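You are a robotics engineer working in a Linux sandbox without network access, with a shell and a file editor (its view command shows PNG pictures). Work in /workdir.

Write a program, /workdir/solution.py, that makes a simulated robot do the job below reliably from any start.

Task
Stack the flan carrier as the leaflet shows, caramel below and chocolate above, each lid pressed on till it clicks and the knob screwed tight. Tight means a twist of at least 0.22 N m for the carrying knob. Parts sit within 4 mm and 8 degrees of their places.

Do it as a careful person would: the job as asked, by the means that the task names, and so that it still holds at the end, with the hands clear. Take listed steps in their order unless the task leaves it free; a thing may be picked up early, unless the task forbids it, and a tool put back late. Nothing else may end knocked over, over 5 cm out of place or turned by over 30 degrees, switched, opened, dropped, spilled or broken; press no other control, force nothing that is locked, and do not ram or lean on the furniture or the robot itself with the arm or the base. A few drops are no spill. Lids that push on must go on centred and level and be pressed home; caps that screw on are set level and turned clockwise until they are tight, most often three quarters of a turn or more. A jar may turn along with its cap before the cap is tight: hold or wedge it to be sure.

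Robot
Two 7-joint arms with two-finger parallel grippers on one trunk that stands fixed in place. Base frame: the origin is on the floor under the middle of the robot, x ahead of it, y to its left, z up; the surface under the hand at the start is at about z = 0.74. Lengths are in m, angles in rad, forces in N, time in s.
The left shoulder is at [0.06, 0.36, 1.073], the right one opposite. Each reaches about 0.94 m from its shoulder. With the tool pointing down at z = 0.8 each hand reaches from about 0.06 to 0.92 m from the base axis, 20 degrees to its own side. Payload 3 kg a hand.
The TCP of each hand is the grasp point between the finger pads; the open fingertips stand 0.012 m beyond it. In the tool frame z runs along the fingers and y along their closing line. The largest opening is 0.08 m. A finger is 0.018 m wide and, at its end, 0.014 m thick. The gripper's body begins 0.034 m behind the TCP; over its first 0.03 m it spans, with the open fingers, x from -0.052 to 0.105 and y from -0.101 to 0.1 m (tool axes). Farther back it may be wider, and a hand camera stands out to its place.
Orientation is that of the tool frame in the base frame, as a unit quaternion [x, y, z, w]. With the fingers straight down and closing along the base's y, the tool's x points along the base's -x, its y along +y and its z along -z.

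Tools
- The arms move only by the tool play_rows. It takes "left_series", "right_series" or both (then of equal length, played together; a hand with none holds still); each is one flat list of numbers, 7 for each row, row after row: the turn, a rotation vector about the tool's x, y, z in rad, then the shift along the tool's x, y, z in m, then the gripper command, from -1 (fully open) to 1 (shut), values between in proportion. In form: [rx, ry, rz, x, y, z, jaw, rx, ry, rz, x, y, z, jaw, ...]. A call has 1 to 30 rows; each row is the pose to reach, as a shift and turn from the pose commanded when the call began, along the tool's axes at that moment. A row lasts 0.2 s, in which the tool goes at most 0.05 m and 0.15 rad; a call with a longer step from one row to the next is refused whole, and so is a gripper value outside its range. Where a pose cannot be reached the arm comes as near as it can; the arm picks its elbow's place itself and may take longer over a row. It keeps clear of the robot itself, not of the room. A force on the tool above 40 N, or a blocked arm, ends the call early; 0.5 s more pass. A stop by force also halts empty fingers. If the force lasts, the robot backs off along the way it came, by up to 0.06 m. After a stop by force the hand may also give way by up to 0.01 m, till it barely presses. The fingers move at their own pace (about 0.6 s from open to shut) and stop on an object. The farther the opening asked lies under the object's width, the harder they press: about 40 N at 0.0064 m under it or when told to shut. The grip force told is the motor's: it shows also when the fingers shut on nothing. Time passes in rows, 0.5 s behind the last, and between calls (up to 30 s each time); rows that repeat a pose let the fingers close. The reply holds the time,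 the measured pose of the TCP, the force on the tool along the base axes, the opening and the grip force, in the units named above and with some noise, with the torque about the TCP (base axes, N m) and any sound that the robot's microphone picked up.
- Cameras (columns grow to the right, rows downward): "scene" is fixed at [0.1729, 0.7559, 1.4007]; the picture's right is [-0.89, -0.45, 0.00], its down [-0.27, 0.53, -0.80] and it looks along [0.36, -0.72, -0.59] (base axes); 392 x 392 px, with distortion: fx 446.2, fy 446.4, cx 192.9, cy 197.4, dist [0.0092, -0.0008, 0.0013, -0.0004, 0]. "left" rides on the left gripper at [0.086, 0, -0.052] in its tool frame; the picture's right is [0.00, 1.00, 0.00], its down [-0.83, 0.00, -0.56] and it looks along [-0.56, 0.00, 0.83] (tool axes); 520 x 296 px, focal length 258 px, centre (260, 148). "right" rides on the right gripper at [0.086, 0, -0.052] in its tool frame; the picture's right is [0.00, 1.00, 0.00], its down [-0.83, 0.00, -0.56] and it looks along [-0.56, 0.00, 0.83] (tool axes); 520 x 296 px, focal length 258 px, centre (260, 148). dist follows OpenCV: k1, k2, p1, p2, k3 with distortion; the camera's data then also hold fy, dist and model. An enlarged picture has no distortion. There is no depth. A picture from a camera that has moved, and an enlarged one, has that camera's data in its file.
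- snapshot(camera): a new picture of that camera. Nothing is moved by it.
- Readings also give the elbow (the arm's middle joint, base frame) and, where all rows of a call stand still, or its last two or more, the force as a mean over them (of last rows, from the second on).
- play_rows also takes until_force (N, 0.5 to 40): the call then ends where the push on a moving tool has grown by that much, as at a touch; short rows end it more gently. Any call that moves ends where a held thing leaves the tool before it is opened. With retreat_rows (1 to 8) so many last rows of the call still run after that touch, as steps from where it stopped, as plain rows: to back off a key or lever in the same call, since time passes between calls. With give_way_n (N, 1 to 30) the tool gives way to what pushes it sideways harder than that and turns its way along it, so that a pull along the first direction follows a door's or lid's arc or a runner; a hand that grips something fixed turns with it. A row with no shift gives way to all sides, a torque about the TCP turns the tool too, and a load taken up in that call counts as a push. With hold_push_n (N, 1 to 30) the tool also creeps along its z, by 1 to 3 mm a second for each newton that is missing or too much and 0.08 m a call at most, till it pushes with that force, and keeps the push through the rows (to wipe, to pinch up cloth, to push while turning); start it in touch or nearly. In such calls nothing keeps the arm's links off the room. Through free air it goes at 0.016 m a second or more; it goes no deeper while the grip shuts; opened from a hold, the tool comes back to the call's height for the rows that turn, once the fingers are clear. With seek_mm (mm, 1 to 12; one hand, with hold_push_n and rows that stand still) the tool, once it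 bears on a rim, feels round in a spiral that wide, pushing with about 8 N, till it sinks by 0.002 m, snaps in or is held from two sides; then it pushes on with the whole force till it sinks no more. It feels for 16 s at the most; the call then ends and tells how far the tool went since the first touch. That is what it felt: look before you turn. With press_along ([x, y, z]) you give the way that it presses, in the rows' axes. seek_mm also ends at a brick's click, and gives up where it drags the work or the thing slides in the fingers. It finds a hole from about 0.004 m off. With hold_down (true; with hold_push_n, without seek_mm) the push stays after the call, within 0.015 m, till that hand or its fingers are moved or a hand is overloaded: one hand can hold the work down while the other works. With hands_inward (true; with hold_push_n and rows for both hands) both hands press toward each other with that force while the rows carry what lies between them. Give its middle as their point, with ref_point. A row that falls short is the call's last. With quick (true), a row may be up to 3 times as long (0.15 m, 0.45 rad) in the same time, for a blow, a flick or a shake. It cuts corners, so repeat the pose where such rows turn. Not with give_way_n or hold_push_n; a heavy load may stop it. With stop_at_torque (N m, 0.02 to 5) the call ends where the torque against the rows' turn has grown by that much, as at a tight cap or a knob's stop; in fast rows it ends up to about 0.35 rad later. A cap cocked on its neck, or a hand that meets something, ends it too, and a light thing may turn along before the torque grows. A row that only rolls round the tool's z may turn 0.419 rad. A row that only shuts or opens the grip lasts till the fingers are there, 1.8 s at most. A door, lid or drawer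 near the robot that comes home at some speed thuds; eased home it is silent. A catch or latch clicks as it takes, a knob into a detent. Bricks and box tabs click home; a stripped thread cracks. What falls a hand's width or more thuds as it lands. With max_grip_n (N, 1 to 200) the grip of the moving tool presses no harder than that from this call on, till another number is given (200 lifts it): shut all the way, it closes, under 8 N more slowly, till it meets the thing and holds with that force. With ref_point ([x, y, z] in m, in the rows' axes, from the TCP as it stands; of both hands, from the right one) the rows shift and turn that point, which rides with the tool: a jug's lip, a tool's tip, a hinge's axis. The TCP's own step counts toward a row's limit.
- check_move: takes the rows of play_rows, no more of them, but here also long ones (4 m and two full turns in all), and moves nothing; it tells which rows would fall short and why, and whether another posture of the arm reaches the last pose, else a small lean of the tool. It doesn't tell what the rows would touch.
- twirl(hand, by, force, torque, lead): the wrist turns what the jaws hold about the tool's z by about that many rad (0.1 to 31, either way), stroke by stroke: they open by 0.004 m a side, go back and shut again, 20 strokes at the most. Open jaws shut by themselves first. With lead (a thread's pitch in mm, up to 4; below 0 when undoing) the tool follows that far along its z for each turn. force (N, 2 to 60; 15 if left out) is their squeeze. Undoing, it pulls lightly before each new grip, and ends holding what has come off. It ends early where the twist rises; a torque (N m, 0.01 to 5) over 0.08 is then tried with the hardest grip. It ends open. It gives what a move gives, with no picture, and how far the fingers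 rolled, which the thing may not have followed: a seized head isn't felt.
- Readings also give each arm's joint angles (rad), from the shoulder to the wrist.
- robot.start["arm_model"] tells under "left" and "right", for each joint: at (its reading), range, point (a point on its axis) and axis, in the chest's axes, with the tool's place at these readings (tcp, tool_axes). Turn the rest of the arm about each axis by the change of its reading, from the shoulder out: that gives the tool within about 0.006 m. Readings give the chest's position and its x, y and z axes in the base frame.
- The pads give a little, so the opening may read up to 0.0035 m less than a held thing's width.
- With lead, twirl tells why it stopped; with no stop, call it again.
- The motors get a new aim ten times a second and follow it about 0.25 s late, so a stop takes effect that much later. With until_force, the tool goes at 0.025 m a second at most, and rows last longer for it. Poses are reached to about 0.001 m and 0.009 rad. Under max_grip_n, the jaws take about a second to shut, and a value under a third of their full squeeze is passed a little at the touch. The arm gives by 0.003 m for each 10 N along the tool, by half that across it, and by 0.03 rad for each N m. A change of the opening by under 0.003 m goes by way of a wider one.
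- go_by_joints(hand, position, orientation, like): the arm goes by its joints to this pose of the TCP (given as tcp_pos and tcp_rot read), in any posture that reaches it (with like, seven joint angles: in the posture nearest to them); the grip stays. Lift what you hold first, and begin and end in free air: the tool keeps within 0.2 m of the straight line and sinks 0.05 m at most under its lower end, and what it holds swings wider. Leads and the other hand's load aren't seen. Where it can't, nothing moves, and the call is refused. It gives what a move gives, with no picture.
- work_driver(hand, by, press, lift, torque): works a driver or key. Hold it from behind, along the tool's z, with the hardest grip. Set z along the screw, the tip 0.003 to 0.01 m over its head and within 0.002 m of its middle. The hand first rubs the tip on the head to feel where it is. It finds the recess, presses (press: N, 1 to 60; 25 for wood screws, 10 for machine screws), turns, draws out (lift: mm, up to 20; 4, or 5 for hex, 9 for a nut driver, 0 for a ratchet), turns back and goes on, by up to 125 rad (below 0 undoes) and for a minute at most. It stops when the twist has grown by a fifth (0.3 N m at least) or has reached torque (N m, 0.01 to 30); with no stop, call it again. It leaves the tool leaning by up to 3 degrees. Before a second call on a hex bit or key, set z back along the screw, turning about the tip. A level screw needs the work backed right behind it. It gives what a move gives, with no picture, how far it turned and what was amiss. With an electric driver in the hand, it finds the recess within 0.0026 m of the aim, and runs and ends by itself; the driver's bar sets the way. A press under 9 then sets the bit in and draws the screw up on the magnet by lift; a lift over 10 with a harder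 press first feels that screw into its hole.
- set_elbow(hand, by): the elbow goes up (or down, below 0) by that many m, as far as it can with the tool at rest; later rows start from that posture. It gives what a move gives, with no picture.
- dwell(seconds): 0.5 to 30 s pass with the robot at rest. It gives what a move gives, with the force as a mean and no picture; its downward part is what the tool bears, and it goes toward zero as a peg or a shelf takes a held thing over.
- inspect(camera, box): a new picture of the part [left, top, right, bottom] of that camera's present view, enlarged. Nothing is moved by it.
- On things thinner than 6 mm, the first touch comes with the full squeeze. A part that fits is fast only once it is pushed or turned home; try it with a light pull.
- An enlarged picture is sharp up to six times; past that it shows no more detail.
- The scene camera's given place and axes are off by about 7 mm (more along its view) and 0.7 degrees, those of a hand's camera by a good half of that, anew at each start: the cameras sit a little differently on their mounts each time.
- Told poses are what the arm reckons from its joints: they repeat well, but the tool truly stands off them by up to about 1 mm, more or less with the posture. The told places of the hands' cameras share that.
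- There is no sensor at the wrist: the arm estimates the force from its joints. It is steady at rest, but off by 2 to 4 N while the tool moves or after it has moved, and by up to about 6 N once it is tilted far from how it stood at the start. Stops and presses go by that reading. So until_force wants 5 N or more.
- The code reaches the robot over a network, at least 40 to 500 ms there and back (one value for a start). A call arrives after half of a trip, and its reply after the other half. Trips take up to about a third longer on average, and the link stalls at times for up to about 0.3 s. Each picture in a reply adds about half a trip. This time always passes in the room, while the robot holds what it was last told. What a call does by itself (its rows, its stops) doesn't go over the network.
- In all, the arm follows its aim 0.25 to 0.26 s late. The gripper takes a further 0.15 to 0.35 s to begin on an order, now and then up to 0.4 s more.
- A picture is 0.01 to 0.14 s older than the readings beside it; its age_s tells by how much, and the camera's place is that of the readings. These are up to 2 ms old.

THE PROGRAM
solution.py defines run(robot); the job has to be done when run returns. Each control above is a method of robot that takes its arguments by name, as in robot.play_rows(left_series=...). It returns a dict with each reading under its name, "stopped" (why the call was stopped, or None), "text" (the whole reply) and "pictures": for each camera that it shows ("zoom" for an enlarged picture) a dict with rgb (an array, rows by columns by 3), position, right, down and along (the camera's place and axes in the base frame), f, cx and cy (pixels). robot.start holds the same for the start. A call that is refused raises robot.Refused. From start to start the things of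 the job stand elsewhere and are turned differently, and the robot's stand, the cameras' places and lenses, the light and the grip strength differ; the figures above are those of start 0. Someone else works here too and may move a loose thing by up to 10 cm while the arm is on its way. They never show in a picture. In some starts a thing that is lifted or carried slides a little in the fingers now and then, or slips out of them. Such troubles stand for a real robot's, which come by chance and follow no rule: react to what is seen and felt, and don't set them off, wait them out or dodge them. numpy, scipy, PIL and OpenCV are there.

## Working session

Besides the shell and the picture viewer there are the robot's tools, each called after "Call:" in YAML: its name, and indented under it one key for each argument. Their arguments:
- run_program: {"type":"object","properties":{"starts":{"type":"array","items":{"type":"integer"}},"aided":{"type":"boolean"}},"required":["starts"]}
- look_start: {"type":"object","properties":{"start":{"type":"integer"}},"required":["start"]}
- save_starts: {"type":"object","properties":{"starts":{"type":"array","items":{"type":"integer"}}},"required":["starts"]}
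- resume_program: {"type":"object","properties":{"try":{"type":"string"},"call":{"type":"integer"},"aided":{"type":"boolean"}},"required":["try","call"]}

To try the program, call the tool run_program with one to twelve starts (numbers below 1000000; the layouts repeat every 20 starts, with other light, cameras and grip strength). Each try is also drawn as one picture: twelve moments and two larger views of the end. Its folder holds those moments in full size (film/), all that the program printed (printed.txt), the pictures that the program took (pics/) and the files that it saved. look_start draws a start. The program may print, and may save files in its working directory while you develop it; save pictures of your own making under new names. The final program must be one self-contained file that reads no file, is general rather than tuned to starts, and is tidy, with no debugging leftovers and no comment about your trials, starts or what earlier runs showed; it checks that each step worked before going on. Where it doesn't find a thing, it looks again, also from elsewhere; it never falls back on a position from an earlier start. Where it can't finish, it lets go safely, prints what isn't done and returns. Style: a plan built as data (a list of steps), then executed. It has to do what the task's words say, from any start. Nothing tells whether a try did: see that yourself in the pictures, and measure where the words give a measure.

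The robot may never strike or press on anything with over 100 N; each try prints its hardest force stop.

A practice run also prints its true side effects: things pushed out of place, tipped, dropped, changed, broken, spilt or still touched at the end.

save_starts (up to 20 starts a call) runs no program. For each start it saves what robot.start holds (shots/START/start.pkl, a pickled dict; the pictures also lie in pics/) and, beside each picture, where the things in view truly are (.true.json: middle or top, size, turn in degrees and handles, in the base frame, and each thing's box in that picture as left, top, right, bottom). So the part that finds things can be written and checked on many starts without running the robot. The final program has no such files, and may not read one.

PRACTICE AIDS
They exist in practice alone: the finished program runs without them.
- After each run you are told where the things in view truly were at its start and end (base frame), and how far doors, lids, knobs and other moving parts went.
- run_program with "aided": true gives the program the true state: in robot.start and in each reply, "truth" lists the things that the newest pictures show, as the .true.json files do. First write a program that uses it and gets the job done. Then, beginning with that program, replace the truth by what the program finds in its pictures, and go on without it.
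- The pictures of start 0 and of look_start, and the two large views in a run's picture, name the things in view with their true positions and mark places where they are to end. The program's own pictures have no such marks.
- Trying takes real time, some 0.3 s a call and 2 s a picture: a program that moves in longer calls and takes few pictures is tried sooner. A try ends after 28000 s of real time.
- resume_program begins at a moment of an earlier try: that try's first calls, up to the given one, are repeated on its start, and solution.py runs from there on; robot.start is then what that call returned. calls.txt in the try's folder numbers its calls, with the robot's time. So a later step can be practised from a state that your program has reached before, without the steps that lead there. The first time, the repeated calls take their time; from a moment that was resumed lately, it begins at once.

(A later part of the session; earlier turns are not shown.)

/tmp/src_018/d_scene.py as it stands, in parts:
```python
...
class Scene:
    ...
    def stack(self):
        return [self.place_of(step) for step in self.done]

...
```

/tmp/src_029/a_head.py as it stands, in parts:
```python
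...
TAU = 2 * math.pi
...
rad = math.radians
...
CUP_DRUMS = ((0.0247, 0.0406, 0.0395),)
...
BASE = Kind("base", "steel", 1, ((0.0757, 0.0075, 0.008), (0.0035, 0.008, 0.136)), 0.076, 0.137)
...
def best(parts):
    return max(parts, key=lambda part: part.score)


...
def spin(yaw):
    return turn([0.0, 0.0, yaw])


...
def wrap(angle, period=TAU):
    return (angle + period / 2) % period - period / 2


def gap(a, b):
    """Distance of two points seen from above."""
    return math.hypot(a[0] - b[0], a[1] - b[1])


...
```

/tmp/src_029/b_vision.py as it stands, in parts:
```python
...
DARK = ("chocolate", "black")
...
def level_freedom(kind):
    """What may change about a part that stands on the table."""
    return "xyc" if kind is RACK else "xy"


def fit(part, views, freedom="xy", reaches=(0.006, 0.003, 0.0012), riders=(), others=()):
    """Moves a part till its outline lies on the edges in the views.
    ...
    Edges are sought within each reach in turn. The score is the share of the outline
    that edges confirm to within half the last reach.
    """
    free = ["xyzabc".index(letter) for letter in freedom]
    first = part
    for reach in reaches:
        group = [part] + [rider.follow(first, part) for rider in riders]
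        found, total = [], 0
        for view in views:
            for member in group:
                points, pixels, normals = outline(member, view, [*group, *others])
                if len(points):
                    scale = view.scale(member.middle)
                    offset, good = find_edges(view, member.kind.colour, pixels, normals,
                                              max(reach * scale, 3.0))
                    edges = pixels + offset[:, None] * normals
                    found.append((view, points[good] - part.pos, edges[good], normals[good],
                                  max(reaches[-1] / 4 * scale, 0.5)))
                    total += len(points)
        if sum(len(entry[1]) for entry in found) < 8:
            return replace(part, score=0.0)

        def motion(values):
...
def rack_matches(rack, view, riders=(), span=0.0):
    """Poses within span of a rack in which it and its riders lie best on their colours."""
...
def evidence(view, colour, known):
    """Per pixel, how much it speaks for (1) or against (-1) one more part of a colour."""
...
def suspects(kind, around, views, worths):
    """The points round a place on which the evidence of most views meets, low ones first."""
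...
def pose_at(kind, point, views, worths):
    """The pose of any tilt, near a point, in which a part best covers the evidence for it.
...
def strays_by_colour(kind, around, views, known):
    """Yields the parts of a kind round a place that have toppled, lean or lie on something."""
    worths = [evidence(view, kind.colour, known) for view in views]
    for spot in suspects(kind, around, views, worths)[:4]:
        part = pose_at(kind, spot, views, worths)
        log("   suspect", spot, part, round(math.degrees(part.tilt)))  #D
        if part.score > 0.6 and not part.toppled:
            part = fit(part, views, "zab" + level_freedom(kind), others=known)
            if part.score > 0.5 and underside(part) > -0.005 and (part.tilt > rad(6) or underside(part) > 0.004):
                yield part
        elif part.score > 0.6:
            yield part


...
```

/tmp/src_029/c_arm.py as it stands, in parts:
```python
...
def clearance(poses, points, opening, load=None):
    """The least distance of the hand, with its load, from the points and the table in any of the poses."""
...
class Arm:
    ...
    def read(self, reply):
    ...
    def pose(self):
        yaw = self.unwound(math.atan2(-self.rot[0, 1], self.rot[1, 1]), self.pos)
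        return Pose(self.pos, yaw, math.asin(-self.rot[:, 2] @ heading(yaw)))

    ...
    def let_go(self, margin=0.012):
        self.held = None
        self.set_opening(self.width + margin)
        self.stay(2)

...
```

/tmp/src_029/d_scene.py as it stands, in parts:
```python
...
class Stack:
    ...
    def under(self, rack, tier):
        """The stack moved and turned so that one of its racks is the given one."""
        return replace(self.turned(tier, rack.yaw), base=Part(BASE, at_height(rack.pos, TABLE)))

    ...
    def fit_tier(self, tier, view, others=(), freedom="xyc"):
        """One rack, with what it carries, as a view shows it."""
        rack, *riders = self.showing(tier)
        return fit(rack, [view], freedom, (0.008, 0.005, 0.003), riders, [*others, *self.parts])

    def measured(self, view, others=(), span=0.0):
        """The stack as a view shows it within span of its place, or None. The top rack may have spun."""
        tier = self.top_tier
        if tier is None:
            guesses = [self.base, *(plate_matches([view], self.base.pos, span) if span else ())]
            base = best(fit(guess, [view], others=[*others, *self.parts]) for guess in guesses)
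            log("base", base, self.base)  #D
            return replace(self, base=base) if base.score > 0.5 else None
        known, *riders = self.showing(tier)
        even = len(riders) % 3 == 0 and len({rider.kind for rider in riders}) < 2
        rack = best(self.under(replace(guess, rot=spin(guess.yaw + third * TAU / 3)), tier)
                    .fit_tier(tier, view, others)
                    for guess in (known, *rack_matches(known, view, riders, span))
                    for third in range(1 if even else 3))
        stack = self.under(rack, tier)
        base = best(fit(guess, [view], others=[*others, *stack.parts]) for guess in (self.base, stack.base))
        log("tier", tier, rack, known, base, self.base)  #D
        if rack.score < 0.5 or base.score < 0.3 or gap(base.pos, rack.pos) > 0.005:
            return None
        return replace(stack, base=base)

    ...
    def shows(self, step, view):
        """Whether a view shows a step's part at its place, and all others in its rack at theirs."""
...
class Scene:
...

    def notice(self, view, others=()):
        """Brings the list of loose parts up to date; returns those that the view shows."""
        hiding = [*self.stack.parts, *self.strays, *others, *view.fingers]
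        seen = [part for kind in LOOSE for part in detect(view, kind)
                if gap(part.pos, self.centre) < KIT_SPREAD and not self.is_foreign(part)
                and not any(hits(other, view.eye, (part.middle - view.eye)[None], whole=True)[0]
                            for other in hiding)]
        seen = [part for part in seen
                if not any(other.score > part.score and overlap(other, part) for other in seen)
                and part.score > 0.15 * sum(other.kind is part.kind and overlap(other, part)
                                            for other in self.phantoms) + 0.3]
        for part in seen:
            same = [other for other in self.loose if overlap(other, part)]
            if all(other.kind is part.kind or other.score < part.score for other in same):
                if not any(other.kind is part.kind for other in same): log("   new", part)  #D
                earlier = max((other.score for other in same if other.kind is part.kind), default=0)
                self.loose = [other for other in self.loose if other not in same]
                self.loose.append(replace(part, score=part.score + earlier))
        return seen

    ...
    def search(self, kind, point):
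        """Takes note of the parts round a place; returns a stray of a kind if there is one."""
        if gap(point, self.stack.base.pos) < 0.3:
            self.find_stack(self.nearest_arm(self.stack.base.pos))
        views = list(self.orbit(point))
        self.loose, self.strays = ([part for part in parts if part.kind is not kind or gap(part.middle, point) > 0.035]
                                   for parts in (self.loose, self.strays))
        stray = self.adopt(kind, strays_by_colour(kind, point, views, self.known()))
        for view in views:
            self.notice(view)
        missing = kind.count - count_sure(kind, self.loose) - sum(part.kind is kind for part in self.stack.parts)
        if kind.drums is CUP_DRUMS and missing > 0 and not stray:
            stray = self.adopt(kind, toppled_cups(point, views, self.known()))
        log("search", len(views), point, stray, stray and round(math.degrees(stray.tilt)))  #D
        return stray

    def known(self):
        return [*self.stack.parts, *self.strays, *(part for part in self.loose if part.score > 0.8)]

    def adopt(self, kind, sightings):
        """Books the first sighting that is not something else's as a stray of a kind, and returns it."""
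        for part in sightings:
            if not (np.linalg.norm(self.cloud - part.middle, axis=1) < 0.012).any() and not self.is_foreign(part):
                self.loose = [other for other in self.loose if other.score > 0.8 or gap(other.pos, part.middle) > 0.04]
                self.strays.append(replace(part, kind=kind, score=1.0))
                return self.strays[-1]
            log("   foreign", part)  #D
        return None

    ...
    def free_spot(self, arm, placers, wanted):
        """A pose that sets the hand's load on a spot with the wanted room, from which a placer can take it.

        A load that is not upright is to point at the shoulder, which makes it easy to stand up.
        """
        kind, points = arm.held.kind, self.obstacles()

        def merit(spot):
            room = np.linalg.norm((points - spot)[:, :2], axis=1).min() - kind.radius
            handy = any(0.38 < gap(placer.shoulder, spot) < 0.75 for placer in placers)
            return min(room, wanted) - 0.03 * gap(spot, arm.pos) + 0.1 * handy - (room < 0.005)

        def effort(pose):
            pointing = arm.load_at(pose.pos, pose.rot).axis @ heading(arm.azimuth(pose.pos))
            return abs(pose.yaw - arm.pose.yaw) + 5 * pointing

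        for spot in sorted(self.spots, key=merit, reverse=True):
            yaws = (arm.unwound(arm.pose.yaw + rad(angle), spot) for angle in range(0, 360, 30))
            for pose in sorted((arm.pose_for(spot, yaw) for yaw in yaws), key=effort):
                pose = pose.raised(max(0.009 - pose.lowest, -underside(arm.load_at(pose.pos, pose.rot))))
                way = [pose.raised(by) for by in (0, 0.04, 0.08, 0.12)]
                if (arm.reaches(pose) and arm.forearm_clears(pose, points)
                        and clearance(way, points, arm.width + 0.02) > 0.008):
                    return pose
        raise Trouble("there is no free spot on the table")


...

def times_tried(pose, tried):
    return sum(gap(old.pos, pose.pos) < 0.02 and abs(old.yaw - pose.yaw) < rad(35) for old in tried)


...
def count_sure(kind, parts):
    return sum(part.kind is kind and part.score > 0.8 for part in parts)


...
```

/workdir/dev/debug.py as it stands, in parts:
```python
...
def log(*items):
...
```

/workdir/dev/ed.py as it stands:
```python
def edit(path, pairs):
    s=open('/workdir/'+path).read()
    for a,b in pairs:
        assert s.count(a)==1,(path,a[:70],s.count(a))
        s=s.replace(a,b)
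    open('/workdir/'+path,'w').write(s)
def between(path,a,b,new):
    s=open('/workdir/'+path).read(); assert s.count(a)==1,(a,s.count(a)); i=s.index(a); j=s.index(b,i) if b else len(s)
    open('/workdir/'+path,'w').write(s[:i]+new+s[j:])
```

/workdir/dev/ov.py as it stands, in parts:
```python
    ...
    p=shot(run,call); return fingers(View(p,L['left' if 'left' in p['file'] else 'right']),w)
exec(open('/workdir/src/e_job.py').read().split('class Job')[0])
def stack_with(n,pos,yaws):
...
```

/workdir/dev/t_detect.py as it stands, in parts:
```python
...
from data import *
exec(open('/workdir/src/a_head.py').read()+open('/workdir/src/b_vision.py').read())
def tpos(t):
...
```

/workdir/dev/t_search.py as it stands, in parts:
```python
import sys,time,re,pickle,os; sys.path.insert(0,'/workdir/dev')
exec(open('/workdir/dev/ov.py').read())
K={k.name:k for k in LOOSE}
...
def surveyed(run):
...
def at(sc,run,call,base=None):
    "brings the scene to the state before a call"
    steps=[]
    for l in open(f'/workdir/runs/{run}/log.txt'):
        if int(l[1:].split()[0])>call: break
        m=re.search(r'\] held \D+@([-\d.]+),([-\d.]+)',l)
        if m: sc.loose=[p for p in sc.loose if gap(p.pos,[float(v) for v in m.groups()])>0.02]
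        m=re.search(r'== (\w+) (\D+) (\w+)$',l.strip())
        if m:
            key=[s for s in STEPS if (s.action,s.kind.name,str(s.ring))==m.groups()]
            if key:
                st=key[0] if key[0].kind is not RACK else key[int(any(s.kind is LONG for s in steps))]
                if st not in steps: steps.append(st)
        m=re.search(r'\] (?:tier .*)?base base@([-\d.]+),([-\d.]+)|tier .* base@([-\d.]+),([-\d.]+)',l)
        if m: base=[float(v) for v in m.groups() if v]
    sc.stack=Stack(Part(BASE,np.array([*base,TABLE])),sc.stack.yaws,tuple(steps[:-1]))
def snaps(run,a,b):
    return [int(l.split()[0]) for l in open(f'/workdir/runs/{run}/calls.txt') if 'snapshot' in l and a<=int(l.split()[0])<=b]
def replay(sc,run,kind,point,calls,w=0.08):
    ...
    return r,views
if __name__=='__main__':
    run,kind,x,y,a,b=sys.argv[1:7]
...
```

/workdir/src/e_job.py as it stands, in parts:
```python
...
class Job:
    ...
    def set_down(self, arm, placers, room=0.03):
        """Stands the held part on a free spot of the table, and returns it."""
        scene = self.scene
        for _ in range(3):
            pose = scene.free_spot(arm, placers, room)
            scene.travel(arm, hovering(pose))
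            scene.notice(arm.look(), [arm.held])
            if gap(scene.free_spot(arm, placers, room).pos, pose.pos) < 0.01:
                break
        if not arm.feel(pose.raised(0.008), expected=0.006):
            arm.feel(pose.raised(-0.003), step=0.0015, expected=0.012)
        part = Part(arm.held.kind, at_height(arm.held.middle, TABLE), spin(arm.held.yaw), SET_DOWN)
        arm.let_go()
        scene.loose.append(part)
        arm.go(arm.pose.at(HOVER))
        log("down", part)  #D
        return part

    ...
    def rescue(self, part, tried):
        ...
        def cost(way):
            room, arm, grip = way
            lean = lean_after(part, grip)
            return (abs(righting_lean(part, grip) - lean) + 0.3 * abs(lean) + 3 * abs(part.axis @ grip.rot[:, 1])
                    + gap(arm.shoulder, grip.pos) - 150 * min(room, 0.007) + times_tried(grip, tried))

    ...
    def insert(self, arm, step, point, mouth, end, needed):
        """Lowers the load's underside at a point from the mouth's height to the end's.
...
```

```bash
cd /workdir && nproc && cat > /tmp/e1.py <<'EOF'
import sys; sys.path.insert(0,'/workdir/dev')
from ed import *
edit('src/d_scene.py',[
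("""        rack = best(self.under(replace(guess, rot=spin(guess.yaw + third * TAU / 3)), tier)
                    .fit_tier(tier, view, others)
                    for guess in (known, *rack_matches(known, view, riders, span))
                    for third in range(1 if even else 3))
""","""        guesses = [replace(guess, rot=spin(guess.yaw + third * TAU / 3))
                   for guess in (known, *rack_matches(known, view, riders, span))
                   for third in range(1 if even else 3)]
        rack = max((self.under(guess, tier).fit_tier(tier, view, others) for guess in guesses),
                   key=lambda rack: rack.score - 0.04 * abs(wrap(rack.yaw - known.yaw)))
"""),
("""    def notice(self, view, others=()):
        \"\"\"Brings the list of loose parts up to date; returns those that the view shows.\"\"\"
""","""    def notice(self, view, others=(), witnesses=()):
        \"\"\"Brings the list of loose parts up to date; returns those that the view shows.

        With witnesses, only parts count that those views bear out together.
        \"\"\"
"""),
("""                                            for other in self.phantoms) + 0.3]
""","""                                            for other in self.phantoms) + 0.3
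                and (not witnesses or upright_in(witnesses, part, self.known()))]
"""),
("""        stray = self.adopt(kind, strays_by_colour(kind, point, views, self.known()))
        for view in views:
            self.notice(view)
        missing = kind.count - count_sure(kind, self.loose) - sum(part.kind is kind for part in self.stack.parts)
        if kind.drums is CUP_DRUMS and missing > 0 and not stray:
""","""        for view in views:
            self.notice(view, witnesses=views)
        stray = self.adopt(kind, strays_by_colour(kind, point, views, self.known()))
        for view in views:
            self.notice(view)
        if kind.drums is CUP_DRUMS and not stray:
"""),
("""        \"\"\"Books the first sighting that is not something else's as a stray of a kind, and returns it.\"\"\"
        for part in sightings:
""","""        \"\"\"If a part of a kind is missing, books and returns the first sighting that is not something else's.\"\"\"
        placed = sum(part.kind is kind for part in self.stack.parts)
        for part in sightings if placed + count_sure(kind, self.loose) < kind.count else ():
"""),
("""clearance(way, points, arm.width + 0.02) > 0.008""","""clearance(way, points, arm.width + 0.03) > 0.005"""),
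("""def times_tried(pose, tried):
    return sum(gap(old.pos, pose.pos) < 0.02 and abs(old.yaw - pose.yaw) < rad(35) for old in tried)
""","""def upright_in(views, part, others):
    seen = fit(part, views, level_freedom(part.kind), others=others)
    log("   joint", seen)  #D
    return seen.score > 0.75


def times_tried(pose, tried):
    return sum(gap(old.pos, pose.pos) < 0.02 and abs(wrap(old.yaw - pose.yaw)) < rad(35) for old in tried)
"""),
])
edit('src/b_vision.py',[
("""    \"\"\"Yields the parts of a kind round a place that have toppled, lean or lie on something.\"\"\"
    worths = [evidence(view, kind.colour, known) for view in views]
    for spot in suspects(kind, around, views, worths)[:4]:
        part = pose_at(kind, spot, views, worths)
        log("   suspect", spot, part, round(math.degrees(part.tilt)))  #D
""","""    \"\"\"Yields the parts of a kind round a place that have toppled, lean or lie on something.

    The steel under a rack mirrors dark things, so a dark part needs more evidence there.
    \"\"\"
    worths = [evidence(view, kind.colour, known) for view in views]
    parts = [pose_at(kind, spot, views, worths) for spot in suspects(kind, around, views, worths)[:4]]
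    for part in sorted(parts, key=lambda part: -part.score):
        log("   suspect", part, round(math.degrees(part.tilt)))  #D
        mirrored = kind.colour in DARK and gap(part.middle, known[0].pos) < BASE.radius
"""),
("""        elif part.score > 0.6:
            yield part
""","""        elif part.score > (0.72 if mirrored else 0.6):
            yield part
"""),
])
edit('src/e_job.py',[
("""        arm.let_go()
        scene.loose.append(part)""","""        arm.let_go(0.03)
        scene.loose.append(part)"""),
("""- 150 * min(room, 0.007) + times_tried(grip, tried))""","""- 150 * min(room, 0.007) + 2 * times_tried(grip, tried))"""),
])
EOF
python /tmp/e1.py && grep -c "search " runs/02[789]*/log.txt | tr '\n' ' '
```

```text
2
runs/027_start0/log.txt:46 runs/027_start1/log.txt:5 runs/027_start10/log.txt:15 runs/027_start11/log.txt:27 runs/027_start2/log.txt:2 runs/027_start3/log.txt:42 runs/027_start4/log.txt:4 runs/027_start5/log.txt:4 runs/027_start6/log.txt:2 runs/027_start7/log.txt:17 runs/027_start8/log.txt:0 runs/027_start9/log.txt:16 runs/028_start60/log.txt:0 runs/028_start61/log.txt:1 runs/028_start62/log.txt:1 runs/028_start63/log.txt:0 runs/028_start64/log.txt:0 runs/028_start65/log.txt:0 runs/028_start66/log.txt:1 runs/028_start67/log.txt:8 runs/028_start68/log.txt:0 runs/028_start69/log.txt:0 runs/028_start70/log.txt:0 runs/028_start71/log.txt:0 runs/029_start20/log.txt:7 runs/029_start21/log.txt:39 runs/029_start22/log.txt:30 runs/029_start24/log.txt:6 runs/029_start27/log.txt:23 runs/029_start28/log.txt:4 runs/029_start34/log.txt:9 runs/029_start37/log.txt:3 runs/029_start39/log.txt:23 runs/029_start43/log.txt:12 runs/029_start45/log.txt:23 runs/029_start53/log.txt:8 
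```

```bash
cd /workdir && cat > /tmp/e2.py <<'EOF'
import sys; sys.path.insert(0,'/workdir/dev')
from ed import *
edit('src/b_vision.py',[
("""        mirrored = kind.colour in DARK and gap(part.middle, known[0].pos) < BASE.radius
""","""        mirrored = kind.colour in DARK and any(
            other.kind is BASE and gap(other.pos, part.middle) < BASE.radius for other in known)
""")])
EOF
python /tmp/e2.py
cat > dev/t_all.py <<'EOF'
import sys,copy
src=open('/workdir/dev/t_search.py').read().split("if __name__")[0]; exec(src)
for run in sys.argv[1:]:
    lines=open(f'/workdir/runs/{run}/log.txt').read().splitlines()
    cases=[]; kind=None; n=0
    for l in lines:
        m=re.search(r'ASTRAY (\D+)@',l)
        if m: kind=m.group(1); n=0
        m=re.search(r'\] down (\D+)@',l)
        if m and n==1 and m.group(1)==kind: n=0.5
        m=re.search(r'^\[(\d+) .*\] search (\d) \[([-\d.]+), ([-\d.]+),.*?\] (.*)',l)
        if m and kind and n<1:
            cases.append((kind,int(m.group(1)),int(m.group(2)),float(m.group(3)),float(m.group(4)),m.group(5))); n=1 if n==0 else 2
    if not cases: continue
    sc0=surveyed(run); loose=list(sc0.loose); stack=sc0.stack
    for kind,call,k,x,y,old in cases:
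        sc=sc0; sc.loose=list(loose); sc.strays=[]; sc.stack=stack
        at(sc,run,call); calls=snaps(run,0,call)[-k:]
        print(f'## {run} {kind} {call} ({x},{y}) OLD {old}',flush=True)
        replay(sc,run,K[kind],(x,y),calls)
EOF
(OMP_NUM_THREADS=1 python dev/t_all.py 029_start22 029_start20 029_start21 029_start24 029_start27 029_start28 028_start67 > /tmp/a1.txt 2>&1 &) ; (OMP_NUM_THREADS=1 python dev/t_all.py 029_start45 029_start34 029_start37 029_start39 029_start43 029_start53 028_start62 > /tmp/a2.txt 2>&1 &) ; sleep 560; grep -v -E "tier|base@|seen|   new" /tmp/a1.txt /tmp/a2.txt -h | cut -c1-170 | head -150
```

```text
## 029_start22 short spacer 158 (0.674,0.1366) OLD short spacer@0.6811,0.1284,0.7488 s1.00 T(1.1,1.4,0.8) 0
        joint short spacer@[1.116, 0.2, 0.75] t0 s0.51
        joint long spacer@[0.509, -0.149, 0.76] t0 s0.88
        joint caramel cup@[0.746, 0.318, 0.78] t0 s0.91
        joint caramel cup@[0.681, -0.111, 0.78] t0 s1.00
        joint chocolate cup@[0.625, 0.323, 0.78] t0 s0.94
        joint chocolate cup@[0.535, 0.046, 0.78] t0 s1.00
        joint chocolate cup@[0.77, 0.176, 0.78] t0 s1.00
        joint yellow lid@[0.647, 0.009, 0.752] t0 s0.92
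        joint yellow lid@[0.752, 0.009, 0.752] t0 s0.96
        joint red lid@[0.664, -0.348, 0.752] t0 s0.25
        joint red lid@[0.78, -0.118, 0.752] t0 s0.96
        joint red lid@[1.066, -0.025, 0.752] t0 s0.17
        joint washer@[0.595, -0.118, 0.744] t0 s1.00
        joint washer@[1.105, -0.072, 0.744] t0 s0.50
        joint knob@[0.558, -0.094, 0.767] t0 s0.34
        joint long spacer@[0.509, -0.149, 0.76] t0 s0.88
        joint caramel cup@[0.681, -0.111, 0.78] t0 s1.00
        joint chocolate cup@[0.77, 0.176, 0.78] t0 s1.00
        joint chocolate cup@[0.535, 0.046, 0.78] t0 s1.00
        joint yellow lid@[0.492, 0.23, 0.752] t0 s0.95
        joint yellow lid@[0.647, 0.009, 0.752] t0 s0.92
        joint yellow lid@[0.752, 0.009, 0.752] t0 s0.96
        joint red lid@[0.499, 0.136, 0.752] t0 s0.99
        joint red lid@[0.444, -0.03, 0.752] t0 s1.00
        joint red lid@[0.78, -0.118, 0.752] t0 s0.96
        joint red lid@[0.647, -0.36, 0.752] t0 s0.30
        joint washer@[0.595, -0.118, 0.744] t0 s1.00
        joint washer@[1.022, -0.126, 0.744] t0 s0.37
        joint rack@[0.529, 0.474, 0.751] t0 s0.92
        joint caramel cup@[0.681, -0.111, 0.78] t0 s1.00
        joint caramel cup@[0.46, 0.322, 0.78] t0 s0.98
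        joint chocolate cup@[0.77, 0.176, 0.78] t0 s1.00
        joint chocolate cup@[0.625, 0.323, 0.78] t0 s0.94
        joint chocolate cup@[0.535, 0.046, 0.78] t0 s1.00
        joint yellow lid@[0.752, 0.009, 0.752] t0 s0.96
        joint yellow lid@[0.647, 0.009, 0.752] t0 s0.92
        joint yellow lid@[0.492, 0.23, 0.752] t0 s0.95
        joint yellow lid@[0.482, -0.274, 0.752] t0 s0.35
        joint red lid@[0.78, -0.118, 0.752] t0 s0.96
        joint red lid@[0.499, 0.136, 0.752] t0 s0.99
        joint red lid@[0.444, -0.03, 0.752] t0 s1.00
        joint washer@[0.595, -0.118, 0.744] t0 s1.00
        joint short spacer@[1.165, 0.076, 0.75] t0 s0.62
        joint rack@[0.529, 0.474, 0.751] t0 s0.92
        joint caramel cup@[0.46, 0.322, 0.78] t0 s0.98
        joint caramel cup@[0.746, 0.318, 0.78] t0 s0.91
        joint chocolate cup@[0.77, 0.176, 0.78] t0 s1.00
        joint chocolate cup@[0.625, 0.323, 0.78] t0 s0.94
        joint yellow lid@[0.647, 0.009, 0.752] t0 s0.92
        joint yellow lid@[0.752, 0.009, 0.752] t0 s0.96
        joint yellow lid@[0.492, 0.23, 0.752] t0 s0.95
        joint red lid@[0.499, 0.136, 0.752] t0 s0.99
        joint red lid@[1.04, 0.056, 0.752] t0 s0.21
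        joint washer@[1.081, 0.018, 0.744] t0 s0.23
     search 4 [0.674, 0.137, 0.74] None None
  -> None 8s
## 029_start22 short spacer 180 (0.6736,0.4354) OLD None None
        joint short spacer@[0.674, 0.436, 0.75] t0 s1.00
        joint rack@[0.78, 0.493, 0.751] t0 s0.95
        joint caramel cup@[0.746, 0.319, 0.78] t0 s1.00
        joint chocolate cup@[0.625, 0.322, 0.78] t0 s0.99
        joint chocolate cup@[0.77, 0.176, 0.78] t0 s0.98
        joint short spacer@[0.674, 0.436, 0.75] t0 s1.00
        joint long spacer@[0.508, -0.15, 0.76] t0 s0.95
        joint rack@[0.529, 0.474, 0.751] t0 s0.96
        joint rack@[0.78, 0.493, 0.751] t0 s0.95
        joint caramel cup@[0.459, 0.321, 0.78] t0 s0.98
        joint caramel cup@[0.746, 0.319, 0.78] t0 s1.00
        joint chocolate cup@[0.625, 0.322, 0.78] t0 s0.99
        joint chocolate cup@[0.77, 0.176, 0.78] t0 s0.98
        joint chocolate cup@[0.534, 0.045, 0.78] t0 s0.47
        joint yellow lid@[0.491, 0.23, 0.752] t0 s1.00
        joint red lid@[0.498, 0.136, 0.752] t0 s0.84
        joint red lid@[0.444, -0.031, 0.752] t0 s0.50
        joint short spacer@[0.674, 0.436, 0.75] t0 s1.00
        joint rack@[0.78, 0.493, 0.751] t0 s0.95
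        joint rack@[0.529, 0.474, 0.751] t0 s0.96
        joint caramel cup@[0.746, 0.319, 0.78] t0 s1.00
        joint caramel cup@[0.459, 0.321, 0.78] t0 s0.98
        joint caramel cup@[0.682, -0.108, 0.78] t0 s0.78
        joint chocolate cup@[0.625, 0.322, 0.78] t0 s0.99
        joint chocolate cup@[0.77, 0.176, 0.78] t0 s0.98
        joint yellow lid@[0.752, 0.011, 0.752] t0 s0.56
        joint yellow lid@[0.491, 0.23, 0.752] t0 s1.00
        joint red lid@[0.78, -0.116, 0.752] t0 s0.65
        joint red lid@[0.498, 0.136, 0.752] t0 s0.84
        joint short spacer@[0.674, 0.436, 0.75] t0 s1.00
        joint long spacer@[0.604, 0.636, 0.76] t0 s0.37
        joint rack@[0.529, 0.474, 0.751] t0 s0.96
        joint rack@[0.78, 0.493, 0.751] t0 s0.95
        joint caramel cup@[0.746, 0.319, 0.78] t0 s1.00
        joint chocolate cup@[0.625, 0.322, 0.78] t0 s0.99
     search 4 [0.674, 0.435, 0.74] None None
  -> None 6s
## 029_start22 yellow lid 310 (0.7004,0.0634) OLD None None
        joint short spacer@[1.095, 0.228, 0.75] t0 s0.39
        joint long spacer@[0.509, -0.149, 0.76] t0 s0.92
        joint chocolate cup@[0.77, 0.176, 0.78] t0 s0.98
        joint yellow lid@[0.647, 0.009, 0.752] t0 s0.98
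        joint yellow lid@[0.7, 0.063, 0.752] t0 s1.00
        joint red lid@[0.66, -0.338, 0.752] t0 s0.21
        joint red lid@[0.78, -0.118, 0.752] t0 s0.99
        joint washer@[0.595, -0.118, 0.744] t0 s1.00
        joint washer@[1.085, -0.042, 0.744] t0 s0.29
        joint knob@[0.558, -0.095, 0.767] t0 s0.32
        joint long spacer@[0.509, -0.149, 0.76] t0 s0.92
        joint chocolate cup@[0.77, 0.176, 0.78] t0 s0.98
        joint chocolate cup@[0.535, 0.046, 0.78] t0 s1.00
        joint yellow lid@[0.7, 0.063, 0.752] t0 s1.00
        joint yellow lid@[0.647, 0.009, 0.752] t0 s0.98
        joint red lid@[0.499, 0.136, 0.752] t0 s0.96
        joint red lid@[0.444, -0.03, 0.752] t0 s1.00
        joint red lid@[0.78, -0.118, 0.752] t0 s0.99
        joint washer@[1.003, -0.088, 0.744] t0 s0.27
        joint washer@[0.595, -0.118, 0.744] t0 s1.00
        joint washer@[1.07, -0.179, 0.744] t0 s0.23
        joint knob@[0.567, -0.096, 0.767] t0 s0.29
        joint chocolate cup@[0.77, 0.176, 0.78] t0 s0.98
        joint chocolate cup@[0.625, 0.323, 0.78] t0 s0.99
        joint chocolate cup@[0.535, 0.046, 0.78] t0 s1.00
        joint yellow lid@[0.7, 0.063, 0.752] t0 s1.00
        joint yellow lid@[0.647, 0.009, 0.752] t0 s0.98
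        joint red lid@[0.78, -0.118, 0.752] t0 s0.99
        joint red lid@[0.499, 0.136, 0.752] t0 s0.96
        joint red lid@[0.444, -0.03, 0.752] t0 s1.00
        joint washer@[0.595, -0.118, 0.744] t0 s1.00
        joint chocolate cup@[0.77, 0.176, 0.78] t0 s0.98
        joint chocolate cup@[0.625, 0.323, 0.78] t0 s0.99
        joint yellow lid@[0.647, 0.009, 0.752] t0 s0.98
        joint yellow lid@[0.7, 0.063, 0.752] t0 s1.00
        joint red lid@[0.499, 0.136, 0.752] t0 s0.96
        joint red lid@[0.78, -0.118, 0.752] t0 s0.99
        joint red lid@[1.029, 0.085, 0.752] t0 s0.25
        joint washer@[1.068, 0.054, 0.744] t0 s0.26
        joint washer@[1.158, 0.018, 0.744] t0 s0.50
     search 4 [0.7, 0.063, 0.74] None None
  -> None 7s
## 029_start22 long spacer 373 (0.5669,-0.0012) OLD long spacer@0.5760,0.1513,0.7496 s1.00 84
        joint long spacer@[0.547, -0.051, 0.76] t0 s1.00
        joint chocolate cup@[0.536, 0.045, 0.78] t0 s1.00
        joint chocolate cup@[0.771, 0.175, 0.78] t0 s1.00
        joint red lid@[0.5, 0.134, 0.752] t0 s1.00
        joint red lid@[0.781, -0.12, 0.752] t0 s1.00
        joint washer@[0.596, -0.119, 0.744] t0 s0.99
        joint long spacer@[0.547, -0.051, 0.76] t0 s1.00
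        joint chocolate cup@[0.536, 0.045, 0.78] t0 s1.00
        joint chocolate cup@[0.771, 0.175, 0.78] t0 s1.00
        joint red lid@[0.446, -0.032, 0.752] t0 s0.96
        joint red lid@[0.5, 0.134, 0.752] t0 s1.00
```

```bash
cd /workdir && sleep 400; grep -v -E "tier|base@|seen|   new|joint|search" /tmp/a1.txt /tmp/a2.txt -h | cut -c1-150 | grep -v -E "suspect.* s0\.[0-4]" | head -170; grep -n -E "grip left short|grip right short|held short|new short|loose" runs/029_start22/log.txt | cut -c1-200 | head
```

```text
## 029_start22 short spacer 158 (0.674,0.1366) OLD short spacer@0.6811,0.1284,0.7488 s1.00 T(1.1,1.4,0.8) 0
  -> None 8s
## 029_start22 short spacer 180 (0.6736,0.4354) OLD None None
  -> None 6s
## 029_start22 yellow lid 310 (0.7004,0.0634) OLD None None
  -> None 7s
## 029_start22 long spacer 373 (0.5669,-0.0012) OLD long spacer@0.5760,0.1513,0.7496 s1.00 84
  -> None 5s
## 029_start22 long spacer 531 (0.6648,-0.012) OLD long spacer@0.7034,0.1767,0.7488 s1.00 54
        suspect long spacer@[0.634, 0.119, 0.75] t88 s0.74 88
  -> long spacer@[0.634, 0.119, 0.75] t88 s1.00 19s
  ways 29 [(np.float64(-0.009), 'right', 234, 28, -59), (np.float64(-0.009), 'right', 234, 20, -67), (np.float64(-0.009), 'right', 204, 28, -60), (np.
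## 029_start20 caramel cup 147 (0.5975,-0.0807) OLD None None
  -> None 7s
## 029_start20 long spacer 258 (0.5898,0.0764) OLD long spacer@0.4639,-0.1342,0.7575 s1.00 83
        suspect long spacer@[0.483, -0.131, 0.761] t81 s0.72 81
  -> long spacer@[0.483, -0.131, 0.761] t81 s1.00 22s
  ways 145 [(np.float64(0.028), 'right', 105, 0, 0), (np.float64(0.028), 'right', -75, 10, 10), (np.float64(0.028), 'left', -75, 10, 10), (np.float64(
## 029_start20 long spacer 292 (0.3866,-0.028) OLD None None
  -> None 6s
## 029_start20 rack 345 (0.6155,0.15) OLD None None
  -> None 5s
## 029_start20 chocolate cup 390 (0.457,0.1711) OLD None None
  -> None 5s
## 029_start20 knob 559 (0.5907,0.0783) OLD knob@0.4959,-0.0914,0.7513 s1.00 81
        suspect knob@[0.497, -0.065, 0.755] t81 s0.86 81
  -> knob@[0.497, -0.065, 0.755] t81 s1.00 60s
  ways 127 [(np.float64(0.036), 'right', 61, -10, -90), (np.float64(0.036), 'left', 61, -10, -90), (np.float64(0.035), 'right', 46, 0, -78), (np.float
## 029_start20 knob 583 (0.4865,-0.0663) OLD None None
  -> None 3s
## 029_start21 caramel cup 124 (0.6965,0.0185) OLD None None
  -> None 7s
## 029_start21 caramel cup 160 (0.6663,0.0482) OLD None None
  -> None 8s
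## 029_start21 long spacer 274 (0.5645,0.1178) OLD None None
        suspect long spacer@[0.548, 0.143, 0.788] t49 s0.52 49
        suspect long spacer@[0.551, 0.091, 0.786] t48 s0.50 48
  -> None 19s
## 029_start24 short spacer 80 (0.6653,0.0223) OLD short spacer@0.5086,-0.0142,0.7410 s1.00 T(0.6,-6.2,1.0)tilt180 21
        suspect short spacer@[0.512, -0.007, 0.759] t33 s0.78 33
  -> short spacer@[0.509, -0.011, 0.75] t22 s1.00 19s
  ways 13 [(np.float64(-0.0), 'right', 80, -10, -32), (np.float64(0.0), 'left', -100, 28, 50), (np.float64(-0.0), 'left', -100, 10, 32), (np.float64(-
## 029_start24 short spacer 102 (0.4157,-0.033) OLD None None
  -> None 6s
## 029_start24 rack 322 (0.7238,0.2755) OLD None None
  -> None 4s
## 029_start24 knob 516 (0.7048,0.0286) OLD knob@0.8093,-0.0456,0.7493 s1.00 57
        suspect knob@[0.79, -0.058, 0.763] t60 s0.67 60
  -> knob@[0.79, -0.058, 0.763] t60 s1.00 66s
  ways 4 [(np.float64(-0.011), 'right', 213, 0, -60), (np.float64(-0.011), 'right', 153, 20, -20), (np.float64(-0.011), 'right', 153, 10, -30), (np.fl
## 029_start24 knob 546 (0.5925,-0.1932) OLD knob@0.6134,-0.1790,0.7522 s1.00 83
        suspect knob@[0.589, -0.19, 0.755] t82 s0.77 82
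  -> knob@[0.589, -0.19, 0.755] t82 s1.00 79s
  ways 125 [(0.05, 'right', 204, 0, -82), (0.05, 'right', 189, 0, -81), (0.05, 'right', 174, 0, -80), (0.05, 'right', 159, 0, -78)]
## 029_start27 knob 431 (0.541,0.1135) OLD None None
  -> None 64s
## 029_start28 short spacer 68 (0.3263,0.0182) OLD None None
  -> None 5s
## 029_start28 red lid 379 (0.5186,0.0537) OLD None None
  -> None 6s
## 028_start67 rack 86 (0.4201,0.385) OLD None None
  -> None 5s
## 028_start67 knob 545 (0.6787,-0.1019) OLD knob@0.6325,-0.0705,0.7513 s1.00 81
        suspect knob@[0.649, -0.092, 0.755] t81 s0.80 81
  -> knob@[0.649, -0.092, 0.755] t81 s1.00 54s
  ways 133 [(np.float64(0.01), 'right', 38, 10, 10), (np.float64(0.01), 'left', 38, 10, 10), (np.float64(0.009), 'right', 38, 20, 20), (np.float64(0.0
## 028_start67 knob 572 (0.6308,-0.1002) OLD knob@0.6186,-0.0944,0.7513 s1.00 81
        suspect knob@[0.644, -0.106, 0.758] t90 s0.77 90
  -> knob@[0.644, -0.106, 0.758] t90 s1.00 53s
  ways 127 [(np.float64(0.02), 'right', 40, 10, -80), (np.float64(0.02), 'right', 40, 0, -90), (np.float64(0.02), 'left', 40, 10, -80), (np.float64(0.
## 028_start67 knob 649 (0.6142,-0.096) OLD knob@0.6923,-0.1276,0.7512 s1.00 80
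        suspect knob@[0.668, -0.119, 0.756] t81 s0.80 81
  -> knob@[0.668, -0.119, 0.756] t81 s1.00 46s
  ways 108 [(np.float64(0.014), 'right', 41, 0, 72), (np.float64(0.014), 'left', 41, 0, 72), (np.float64(0.012), 'right', 41, 10, 82), (np.float64(0.0
## 028_start67 knob 672 (0.6205,-0.0959) OLD knob@0.5978,0.0635,0.7525 s1.00 83
  -> None 4s
## 029_start45 yellow lid 193 (0.6304,0.0338) OLD yellow lid@0.5544,0.0641,0.7856 s1.00 T(0.4,-0.9,-0.4) 3
        suspect yellow lid@[0.629, 0.032, 0.786] t10 s0.83 10
  -> yellow lid@[0.63, 0.034, 0.798] t1 s1.00 49s
  ways 26 [(np.float64(0.006), 'right', 170, 0, 1), (np.float64(0.005), 'right', 95, 0, 0), (np.float64(0.005), 'left', -195, 0, 1), (np.float64(0.003
## 029_start45 yellow lid 214 (0.5355,0.3239) OLD yellow lid@0.5340,0.3250,0.7734 s1.00 T(0.0,0.0,-0.6) 2
        suspect yellow lid@[0.534, 0.324, 0.782] t4 s0.94 4
  -> yellow lid@[0.534, 0.325, 0.785] t2 s1.00 39s
  ways 21 [(0.05, 'left', 101, 0, -2), (0.05, 'left', 86, 0, -2), (0.05, 'left', 71, 0, -1), (0.05, 'left', 56, 0, -1)]
## 029_start45 yellow lid 390 (0.6195,0.1176) OLD yellow lid@0.5865,-0.0661,0.7644 s1.00 172
        suspect yellow lid@[0.536, 0.322, 0.786] t2 s0.96 2
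  -> yellow lid@[0.536, 0.323, 0.784] t1 s1.00 42s
  ways 21 [(0.05, 'left', 101, 0, -1), (0.05, 'left', 86, 0, -1), (0.05, 'left', 71, 0, -1), (0.05, 'left', 56, 0, -1)]
## 029_start45 yellow lid 421 (0.5225,0.2107) OLD yellow lid@0.5533,0.1855,0.7629 s1.00 172
        suspect yellow lid@[0.555, 0.185, 0.752] t174 s0.97 174
  -> yellow lid@[0.555, 0.185, 0.752] t174 s1.00 38s
  ways 95 [(np.float64(0.014), 'right', 139, 28, 202), (np.float64(0.014), 'right', -41, -20, 166), (np.float64(0.014), 'left', -41, -20, 166), (np.fl
## 029_start34 short spacer 66 (0.6203,0.0747) OLD None None
  -> None 6s
## 029_start34 yellow lid 246 (0.6016,0.2047) OLD yellow lid@0.6032,0.2055,0.7883 s1.00 T(1.2,2.5,1.3) 5
        suspect yellow lid@[0.603, 0.204, 0.79] t9 s0.83 9
  -> yellow lid@[0.602, 0.205, 0.8] t5 s1.00 47s
  ways 31 [(np.float64(0.009), 'left', 74, 0, 4), (np.float64(0.008), 'right', 76, 0, 4), (np.float64(0.006), 'left', -1, 0, 4), (np.float64(0.005), '
## 029_start34 yellow lid 266 (0.7135,0.4489) OLD None None
  -> None 4s
## 029_start34 chocolate cup 414 (0.6418,0.2783) OLD chocolate cup@0.5522,0.3667,0.7798 s1.00 180
  -> chocolate cup@[0.552, 0.367, 0.74] t180 s1.00 24s
  ways 64 [(np.float64(0.032), 'left', -77, -10, 170), (np.float64(0.026), 'left', 103, 28, 208), (np.float64(0.026), 'left', 73, 28, 208), (np.float6
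## 029_start34 chocolate cup 437 (0.5396,0.3944) OLD None None
  -> None 20s
## 029_start37 short spacer 70 (0.6661,0.0237) OLD None None
  -> None 7s
## 029_start37 chocolate cup 340 (0.6834,0.168) OLD None None
  -> None 6s
## 029_start37 red lid 433 (0.6123,-0.1123) OLD None None
  -> None 5s
## 029_start39 caramel cup 124 (0.6111,0.1403) OLD None None
  -> None 20s
## 029_start39 caramel cup 206 (0.4106,0.2164) OLD None None
  -> None 6s
## 029_start39 red lid 405 (0.6262,0.1213) OLD red lid@0.6242,0.1229,0.8492 s1.00 T(-0.8,-0.1,0.2) 1
        suspect red lid@[0.624, 0.123, 0.85] t15 s0.84 15
  -> red lid@[0.624, 0.123, 0.861] t1 s1.00 45s
  ways 42 [(np.float64(0.007), 'right', 236, 0, 1), (np.float64(0.007), 'right', 221, 0, 1), (np.float64(0.007), 'right', 206, 0, 1), (np.float64(0.00
## 029_start39 red lid 425 (0.6623,0.3049) OLD None None
  -> None 4s
## 029_start39 knob 529 (0.5856,0.0926) OLD None None
  -> None 57s
## 029_start39 knob 602 (0.7008,-0.1987) OLD None None
  -> None 75s
## 029_start43 short spacer 79 (0.595,0.1787) OLD short spacer@0.6601,0.2366,0.7526 s1.00 T(7.1,-6.4,16.6)tilt90 90
        suspect short spacer@[0.653, 0.243, 0.751] t89 s0.90 89
  -> short spacer@[0.653, 0.243, 0.751] t89 s1.00 16s
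  ways 46 [(np.float64(0.0), 'left', -128, 0, 0), (np.float64(-0.001), 'left', -83, 0, 89), (np.float64(-0.001), 'left', -128, 10, 10), (np.float64(-0
## 029_start43 short spacer 101 (0.7165,0.1071) OLD short spacer@0.7225,0.1140,0.7496 s1.00 T(6.5,8.0,13.6)tilt90 90
        suspect short spacer@[0.716, 0.106, 0.75] t89 s0.94 89
  -> short spacer@[0.716, 0.106, 0.75] t89 s1.00 18s
  ways 57 [(np.float64(0.014), 'left', 23, 10, 99), (np.float64(0.008), 'left', 23, 0, 89), (np.float64(0.006), 'left', -127, 28, -61), (np.float64(0.
## 029_start43 red lid 476 (0.6492,-0.1053) OLD None None
  -> None 4s
## 029_start43 knob 549 (0.5938,0.1801) OLD None None
        suspect knob@[0.582, 0.229, 0.773] t52 s0.54 52
  -> None 49s
## 029_start43 knob 620 (0.6761,-0.1098) OLD None None
  -> None 4s
## 029_start53 yellow lid 183 (0.5579,0.0464) OLD None None
  -> None 8s
## 029_start53 long spacer 294 (0.5885,0.0826) OLD None None
  -> None 6s
## 029_start53 long spacer 345 (0.4979,0.413) OLD long spacer@0.4859,0.3541,0.7496 s1.00 90
  -> None 4s
## 028_start62 caramel cup 155 (0.7086,0.2401) OLD None None
  -> None 6s
3:[42 68 156] loose short spacer@0.525,-0.087:7.2 long spacer@0.510,-0.150:5.3 rack@0.781,0.493:6.9 rack@0.529,0.473:5.1 caramel cup@0.681,-0.112:9.0 caramel cup@0.460,0.321:4.8 caramel cup@0.746,0.31
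5:[42 68 156] grip left short spacer@0.5250,-0.0868 s7.25 T(2.0,0.2,0.0) yaw 61 tilt 0 room 0.009
7:[44 94 175]    new short spacer@0.5247,-0.0857 s1.00 T(1.7,1.3,0.0)
14:[60 131 223]    new short spacer@0.6391,0.3719 s0.52
25:[83 197 306]    new short spacer@0.9047,0.0727 s0.45
33:[102 253 382]    new short spacer@1.0608,0.1711 s0.47
34:[102 253 382]    new short spacer@1.1412,-0.0294 s0.59
36:[102 253 383]    new short spacer@1.1188,0.0957 s0.45
37:[102 253 383]    new short spacer@1.0328,0.0695 s0.48
50:[123 312 470]    new short spacer@0.7139,0.0859 s0.98 T(0.9,0.9,0.0)
```

```bash
cd /workdir && grep -A70 "029_start53 long spacer 345" /tmp/a2.txt | grep -E "##|long spacer" | head -12; grep -A70 "028_start67 knob 672" /tmp/a1.txt | grep -E "##|knob" | head; grep -n -E "long spacer" runs/029_start53/log.txt | cut -c1-160 | sed -n 2,30p
```

```text
## 029_start53 long spacer 345 (0.4979,0.413) OLD long spacer@0.4859,0.3541,0.7496 s1.00 90
        joint long spacer@[0.487, 0.363, 0.76] t0 s0.41
        new long spacer@[0.487, 0.363, 0.76] t0 s0.57
## 028_start62 caramel cup 155 (0.7086,0.2401) OLD None None
## 028_start67 knob 672 (0.6205,-0.0959) OLD knob@0.5978,0.0635,0.7525 s1.00 83
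        joint knob@[0.622, -0.094, 0.767] t0 s0.98
        new knob@[0.622, -0.094, 0.767] t0 s0.95
        joint knob@[0.622, -0.094, 0.767] t0 s0.98
        joint knob@[0.622, -0.094, 0.767] t0 s0.98
        joint knob@[0.622, -0.094, 0.767] t0 s0.98
98:[171 367 534] ASTRAY yellow lid@0.5579,0.0464,0.9171 s0.96 [('flan carrier base', [0.59, 0.08, 0.808], 0), ('short spacer', [0.59, 0.08, 0.758], 0), ('cup ra
137:[219 503 756] == thread long spacer None
138:[219 503 757] grip right long spacer@0.5941,-0.0372 s8.21 T(-0.9,9.8,4.0)tilt90 yaw 46 tilt 0 room 0.019
139:[221 508 762] hover long spacer@0.5967,-0.0345 s0.15 T(1.7,12.5,4.0)tilt90 d(2.5,2.7,0.0)
141:[221 508 764]    seen long spacer@0.5967,-0.0345 s0.15 T(1.7,12.5,4.0)tilt90 cover 0.53
143:[234 545 810]    suspect [0.5941, -0.0452, 0.754] long spacer@0.5928,-0.0268,0.7496 s0.86 90
144:[234 545 812] search 4 [0.5941, -0.0372, 0.7595] long spacer@0.5928,-0.0268,0.7496 s1.00 90
148:[246 589 872] down long spacer@0.6577,-0.0879 s100.00
150:[259 625 921]    suspect [0.6577, -0.0919, 0.762] long spacer@0.6589,-0.0921,0.7402 s0.97 T(0.9,0.9,0.2) 1
151:[259 625 924]    suspect [0.5497, 0.0641, 0.762] long spacer@0.5392,0.0531,0.7535 s0.51 54
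152:[259 625 929]    suspect [0.6057, 0.0121, 0.754] long spacer@0.6258,0.0173,0.7499 s0.54 79
153:[259 625 932]    suspect [0.6177, 0.0921, 0.774] long spacer@0.6368,0.0978,0.7558 s0.59 54
154:[259 625 933]    new long spacer@0.6590,-0.0923 s0.96 T(1.0,0.7,0.0)
158:[259 625 935] grip right long spacer@0.6596,-0.0924 s3.87 T(1.6,0.6,0.0) yaw 24 tilt 0 room 0.019
159:[261 644 957] hover long spacer@0.6591,-0.0923 s1.00 T(1.1,0.7,0.0) d(-0.5,0.1,0.0)
160:[261 644 957]    new long spacer@0.6591,-0.0923 s0.98 T(1.1,0.7,0.0)
161:[261 644 957]    seen long spacer@0.6591,-0.0923 s1.00 T(1.1,0.7,0.0) cover 0.98
162:[263 650 963] level long spacer@0.6595,-0.0922 s1.00 T(1.5,0.8,0.0) d(0.4,0.1,0.0)
163:[267 654 970] held long spacer@0.6595,-0.0915 s0.95 T(1.5,0.5,0.0) d(-0.1,0.7,0.0) [0.7, 0.9, 35.7] 0.019
164:[267 654 970] DROP travel 7 13 long spacer
165:[269 660 977] SLIP right long spacer@0.5885,0.0826,0.9340 s0.95 [0.5893, 0.082, 0.9698] None
166:[270 662 979] TROUBLE the long spacer slipped out of the fingers
167:[270 662 979] == thread long spacer None
168:[270 662 979] ASTRAY long spacer@0.5885,0.0826,0.9340 s0.95 [('flan carrier base', [0.59, 0.081, 0.808], 0), ('short spacer', [0.591, 0.081, 0.758], 0), ('c
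170:[272 664 982]    seen long spacer@0.5911,0.0810,0.7983 s0.21 cover 0.10
172:[274 667 987]    seen long spacer@0.5913,0.0814,0.7996 s0.43 cover 0.10
174:[276 672 994]    seen long spacer@0.5913,0.0815,0.7756 s0.33 cover 0.12
176:[278 676 1000]    seen long spacer@0.5908,0.0817,0.7710 s0.43 cover 0.19
178:[280 681 1007]    seen long spacer@0.5909,0.0818,0.7705 s0.31 cover 0.29
```

```bash
cd /workdir && cat > /tmp/e3.py <<'EOF'
import sys; sys.path.insert(0,'/workdir/dev')
from ed import *
edit('src/d_scene.py',[
("""        for view in views:
            self.notice(view, witnesses=views)
        stray = self.adopt(kind, strays_by_colour(kind, point, views, self.known()))
        for view in views:
            self.notice(view)
        if kind.drums is CUP_DRUMS and not stray:
""","""        upright = [part.kind for view in views for part in self.notice(view, witnesses=views)]
        if kind in upright and kind.count == 1:
            return None
        stray = self.adopt(kind, strays_by_colour(kind, point, views, self.known()))
        for view in views:
            self.notice(view)
        missing = kind.count - count_sure(kind, self.loose) - sum(part.kind is kind for part in self.stack.parts)
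        if kind.drums is CUP_DRUMS and missing > 0 and not stray:
"""),
("""        \"\"\"If a part of a kind is missing, books and returns the first sighting that is not something else's.\"\"\"
        placed = sum(part.kind is kind for part in self.stack.parts)
        for part in sightings if placed + count_sure(kind, self.loose) < kind.count else ():
""","""        \"\"\"Books the first sighting that is not something else's as a stray of a kind, and returns it.\"\"\"
        for part in sightings:
"""),
("""                and (not witnesses or upright_in(witnesses, part, self.known()))]
""","""                and (not witnesses
                     or fit(part, witnesses, level_freedom(part.kind), others=self.known()).score > 0.75)]
"""),
("""def upright_in(views, part, others):
    seen = fit(part, views, level_freedom(part.kind), others=others)
    log("   joint", seen)  #D
    return seen.score > 0.75


""",""),
])
EOF
python /tmp/e3.py; python dev/build.py final && awk 'length>120' solution.py | wc -l && awk 'length>110' solution.py | wc -l && cat > dev/lint.py <<'EOF'
import ast,re,collections
s=open('/workdir/solution.py').read(); t=ast.parse(s)
names=collections.Counter(n.id for n in ast.walk(t) if isinstance(n,ast.Name) and isinstance(n.ctx,ast.Load))
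attrs=collections.Counter(n.attr for n in ast.walk(t) if isinstance(n,ast.Attribute) and isinstance(n.ctx,ast.Load))
import builtins
defined=set(dir(builtins))
for n in ast.walk(t):
    if isinstance(n,(ast.Import,ast.ImportFrom)):
        for a in n.names:
            k=a.asname or a.name; defined.add(k)
            if not names[k]: print('unused import',k)
    if isinstance(n,(ast.FunctionDef,ast.ClassDef)):
        defined.add(n.name)
        if not names[n.name] and not attrs[n.name] and not n.name.startswith('__') and f'"{n.name}"' not in s: print('unused def',n.name)
    if isinstance(n,ast.arg): defined.add(n.arg)
    if isinstance(n,ast.Name) and isinstance(n.ctx,ast.Store): defined.add(n.id)
    if isinstance(n,ast.ExceptHandler) and n.name: defined.add(n.name)
    if isinstance(n,ast.Attribute) and isinstance(n.ctx,ast.Store) and not attrs[n.attr]: print('unused attr',n.attr,n.lineno)
    if isinstance(n,ast.FunctionDef):
        st={x.id for x in ast.walk(n) if isinstance(x,ast.Name) and isinstance(x.ctx,ast.Store)}|{a.arg for a in n.args.args}
        ld={x.id for x in ast.walk(n) if isinstance(x,ast.Name) and isinstance(x.ctx,ast.Load)}
        for k in st-ld-{'_','self'}: print('unused local',n.name,k)
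for n in t.body:
    if isinstance(n,ast.Assign):
        for x in n.targets:
            if isinstance(x,ast.Name) and not names[x.id]: print('unused const',x.id)
print('undefined',set(names)-defined)
EOF
python dev/lint.py; grep -n "#" solution.py | head -50
```

```text
1929 lines
0
17
unused def run
undefined set()
29:# ---------------------------------------------------------------- the parts
167:# ---------------------------------------------------------------- pictures
169:# Per colour: hue range, least saturation, brightness range (1 is the table's), and
170:# the mix of red, green and blue that falls off across the part's outline.
266:# ---------------------------------------------------------------- fitting outlines
522:# ---------------------------------------------------------------- parts that have fallen
652:# ---------------------------------------------------------------- the survey
754:# ---------------------------------------------------------------- the arms
792:# The hand as boxes in its own axes: body, bracket, camera and wrist.
997:# ---------------------------------------------------------------- the stack
1099:# ---------------------------------------------------------------- the table
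1101:# Survey stations as (x, y, tilt). Each gives two pictures from side by side.
1104:# Viewpoints on the stack as (turn of the hand, way back from the rod, height over the top rack).
1109:# The tilts between which a hand can set a part down.
1112:# The score of a part that has just been handled, and is to be taken before its likes.
1147:    # ------------------------------------------------------------ moving about
1211:    # ------------------------------------------------------------ loose parts
1448:# ---------------------------------------------------------------- the job
1485:    # ------------------------------------------------------------ taking parts
1613:    # ------------------------------------------------------------ finding the place
1713:    # ------------------------------------------------------------ the actions
1886:    # ------------------------------------------------------------ running the plan
```

```bash
cd /workdir && rm -rf /tmp/src_030 && cp -r src /tmp/src_030 && cp solution.py /tmp/final_030.py
```

```text
(no output)
```

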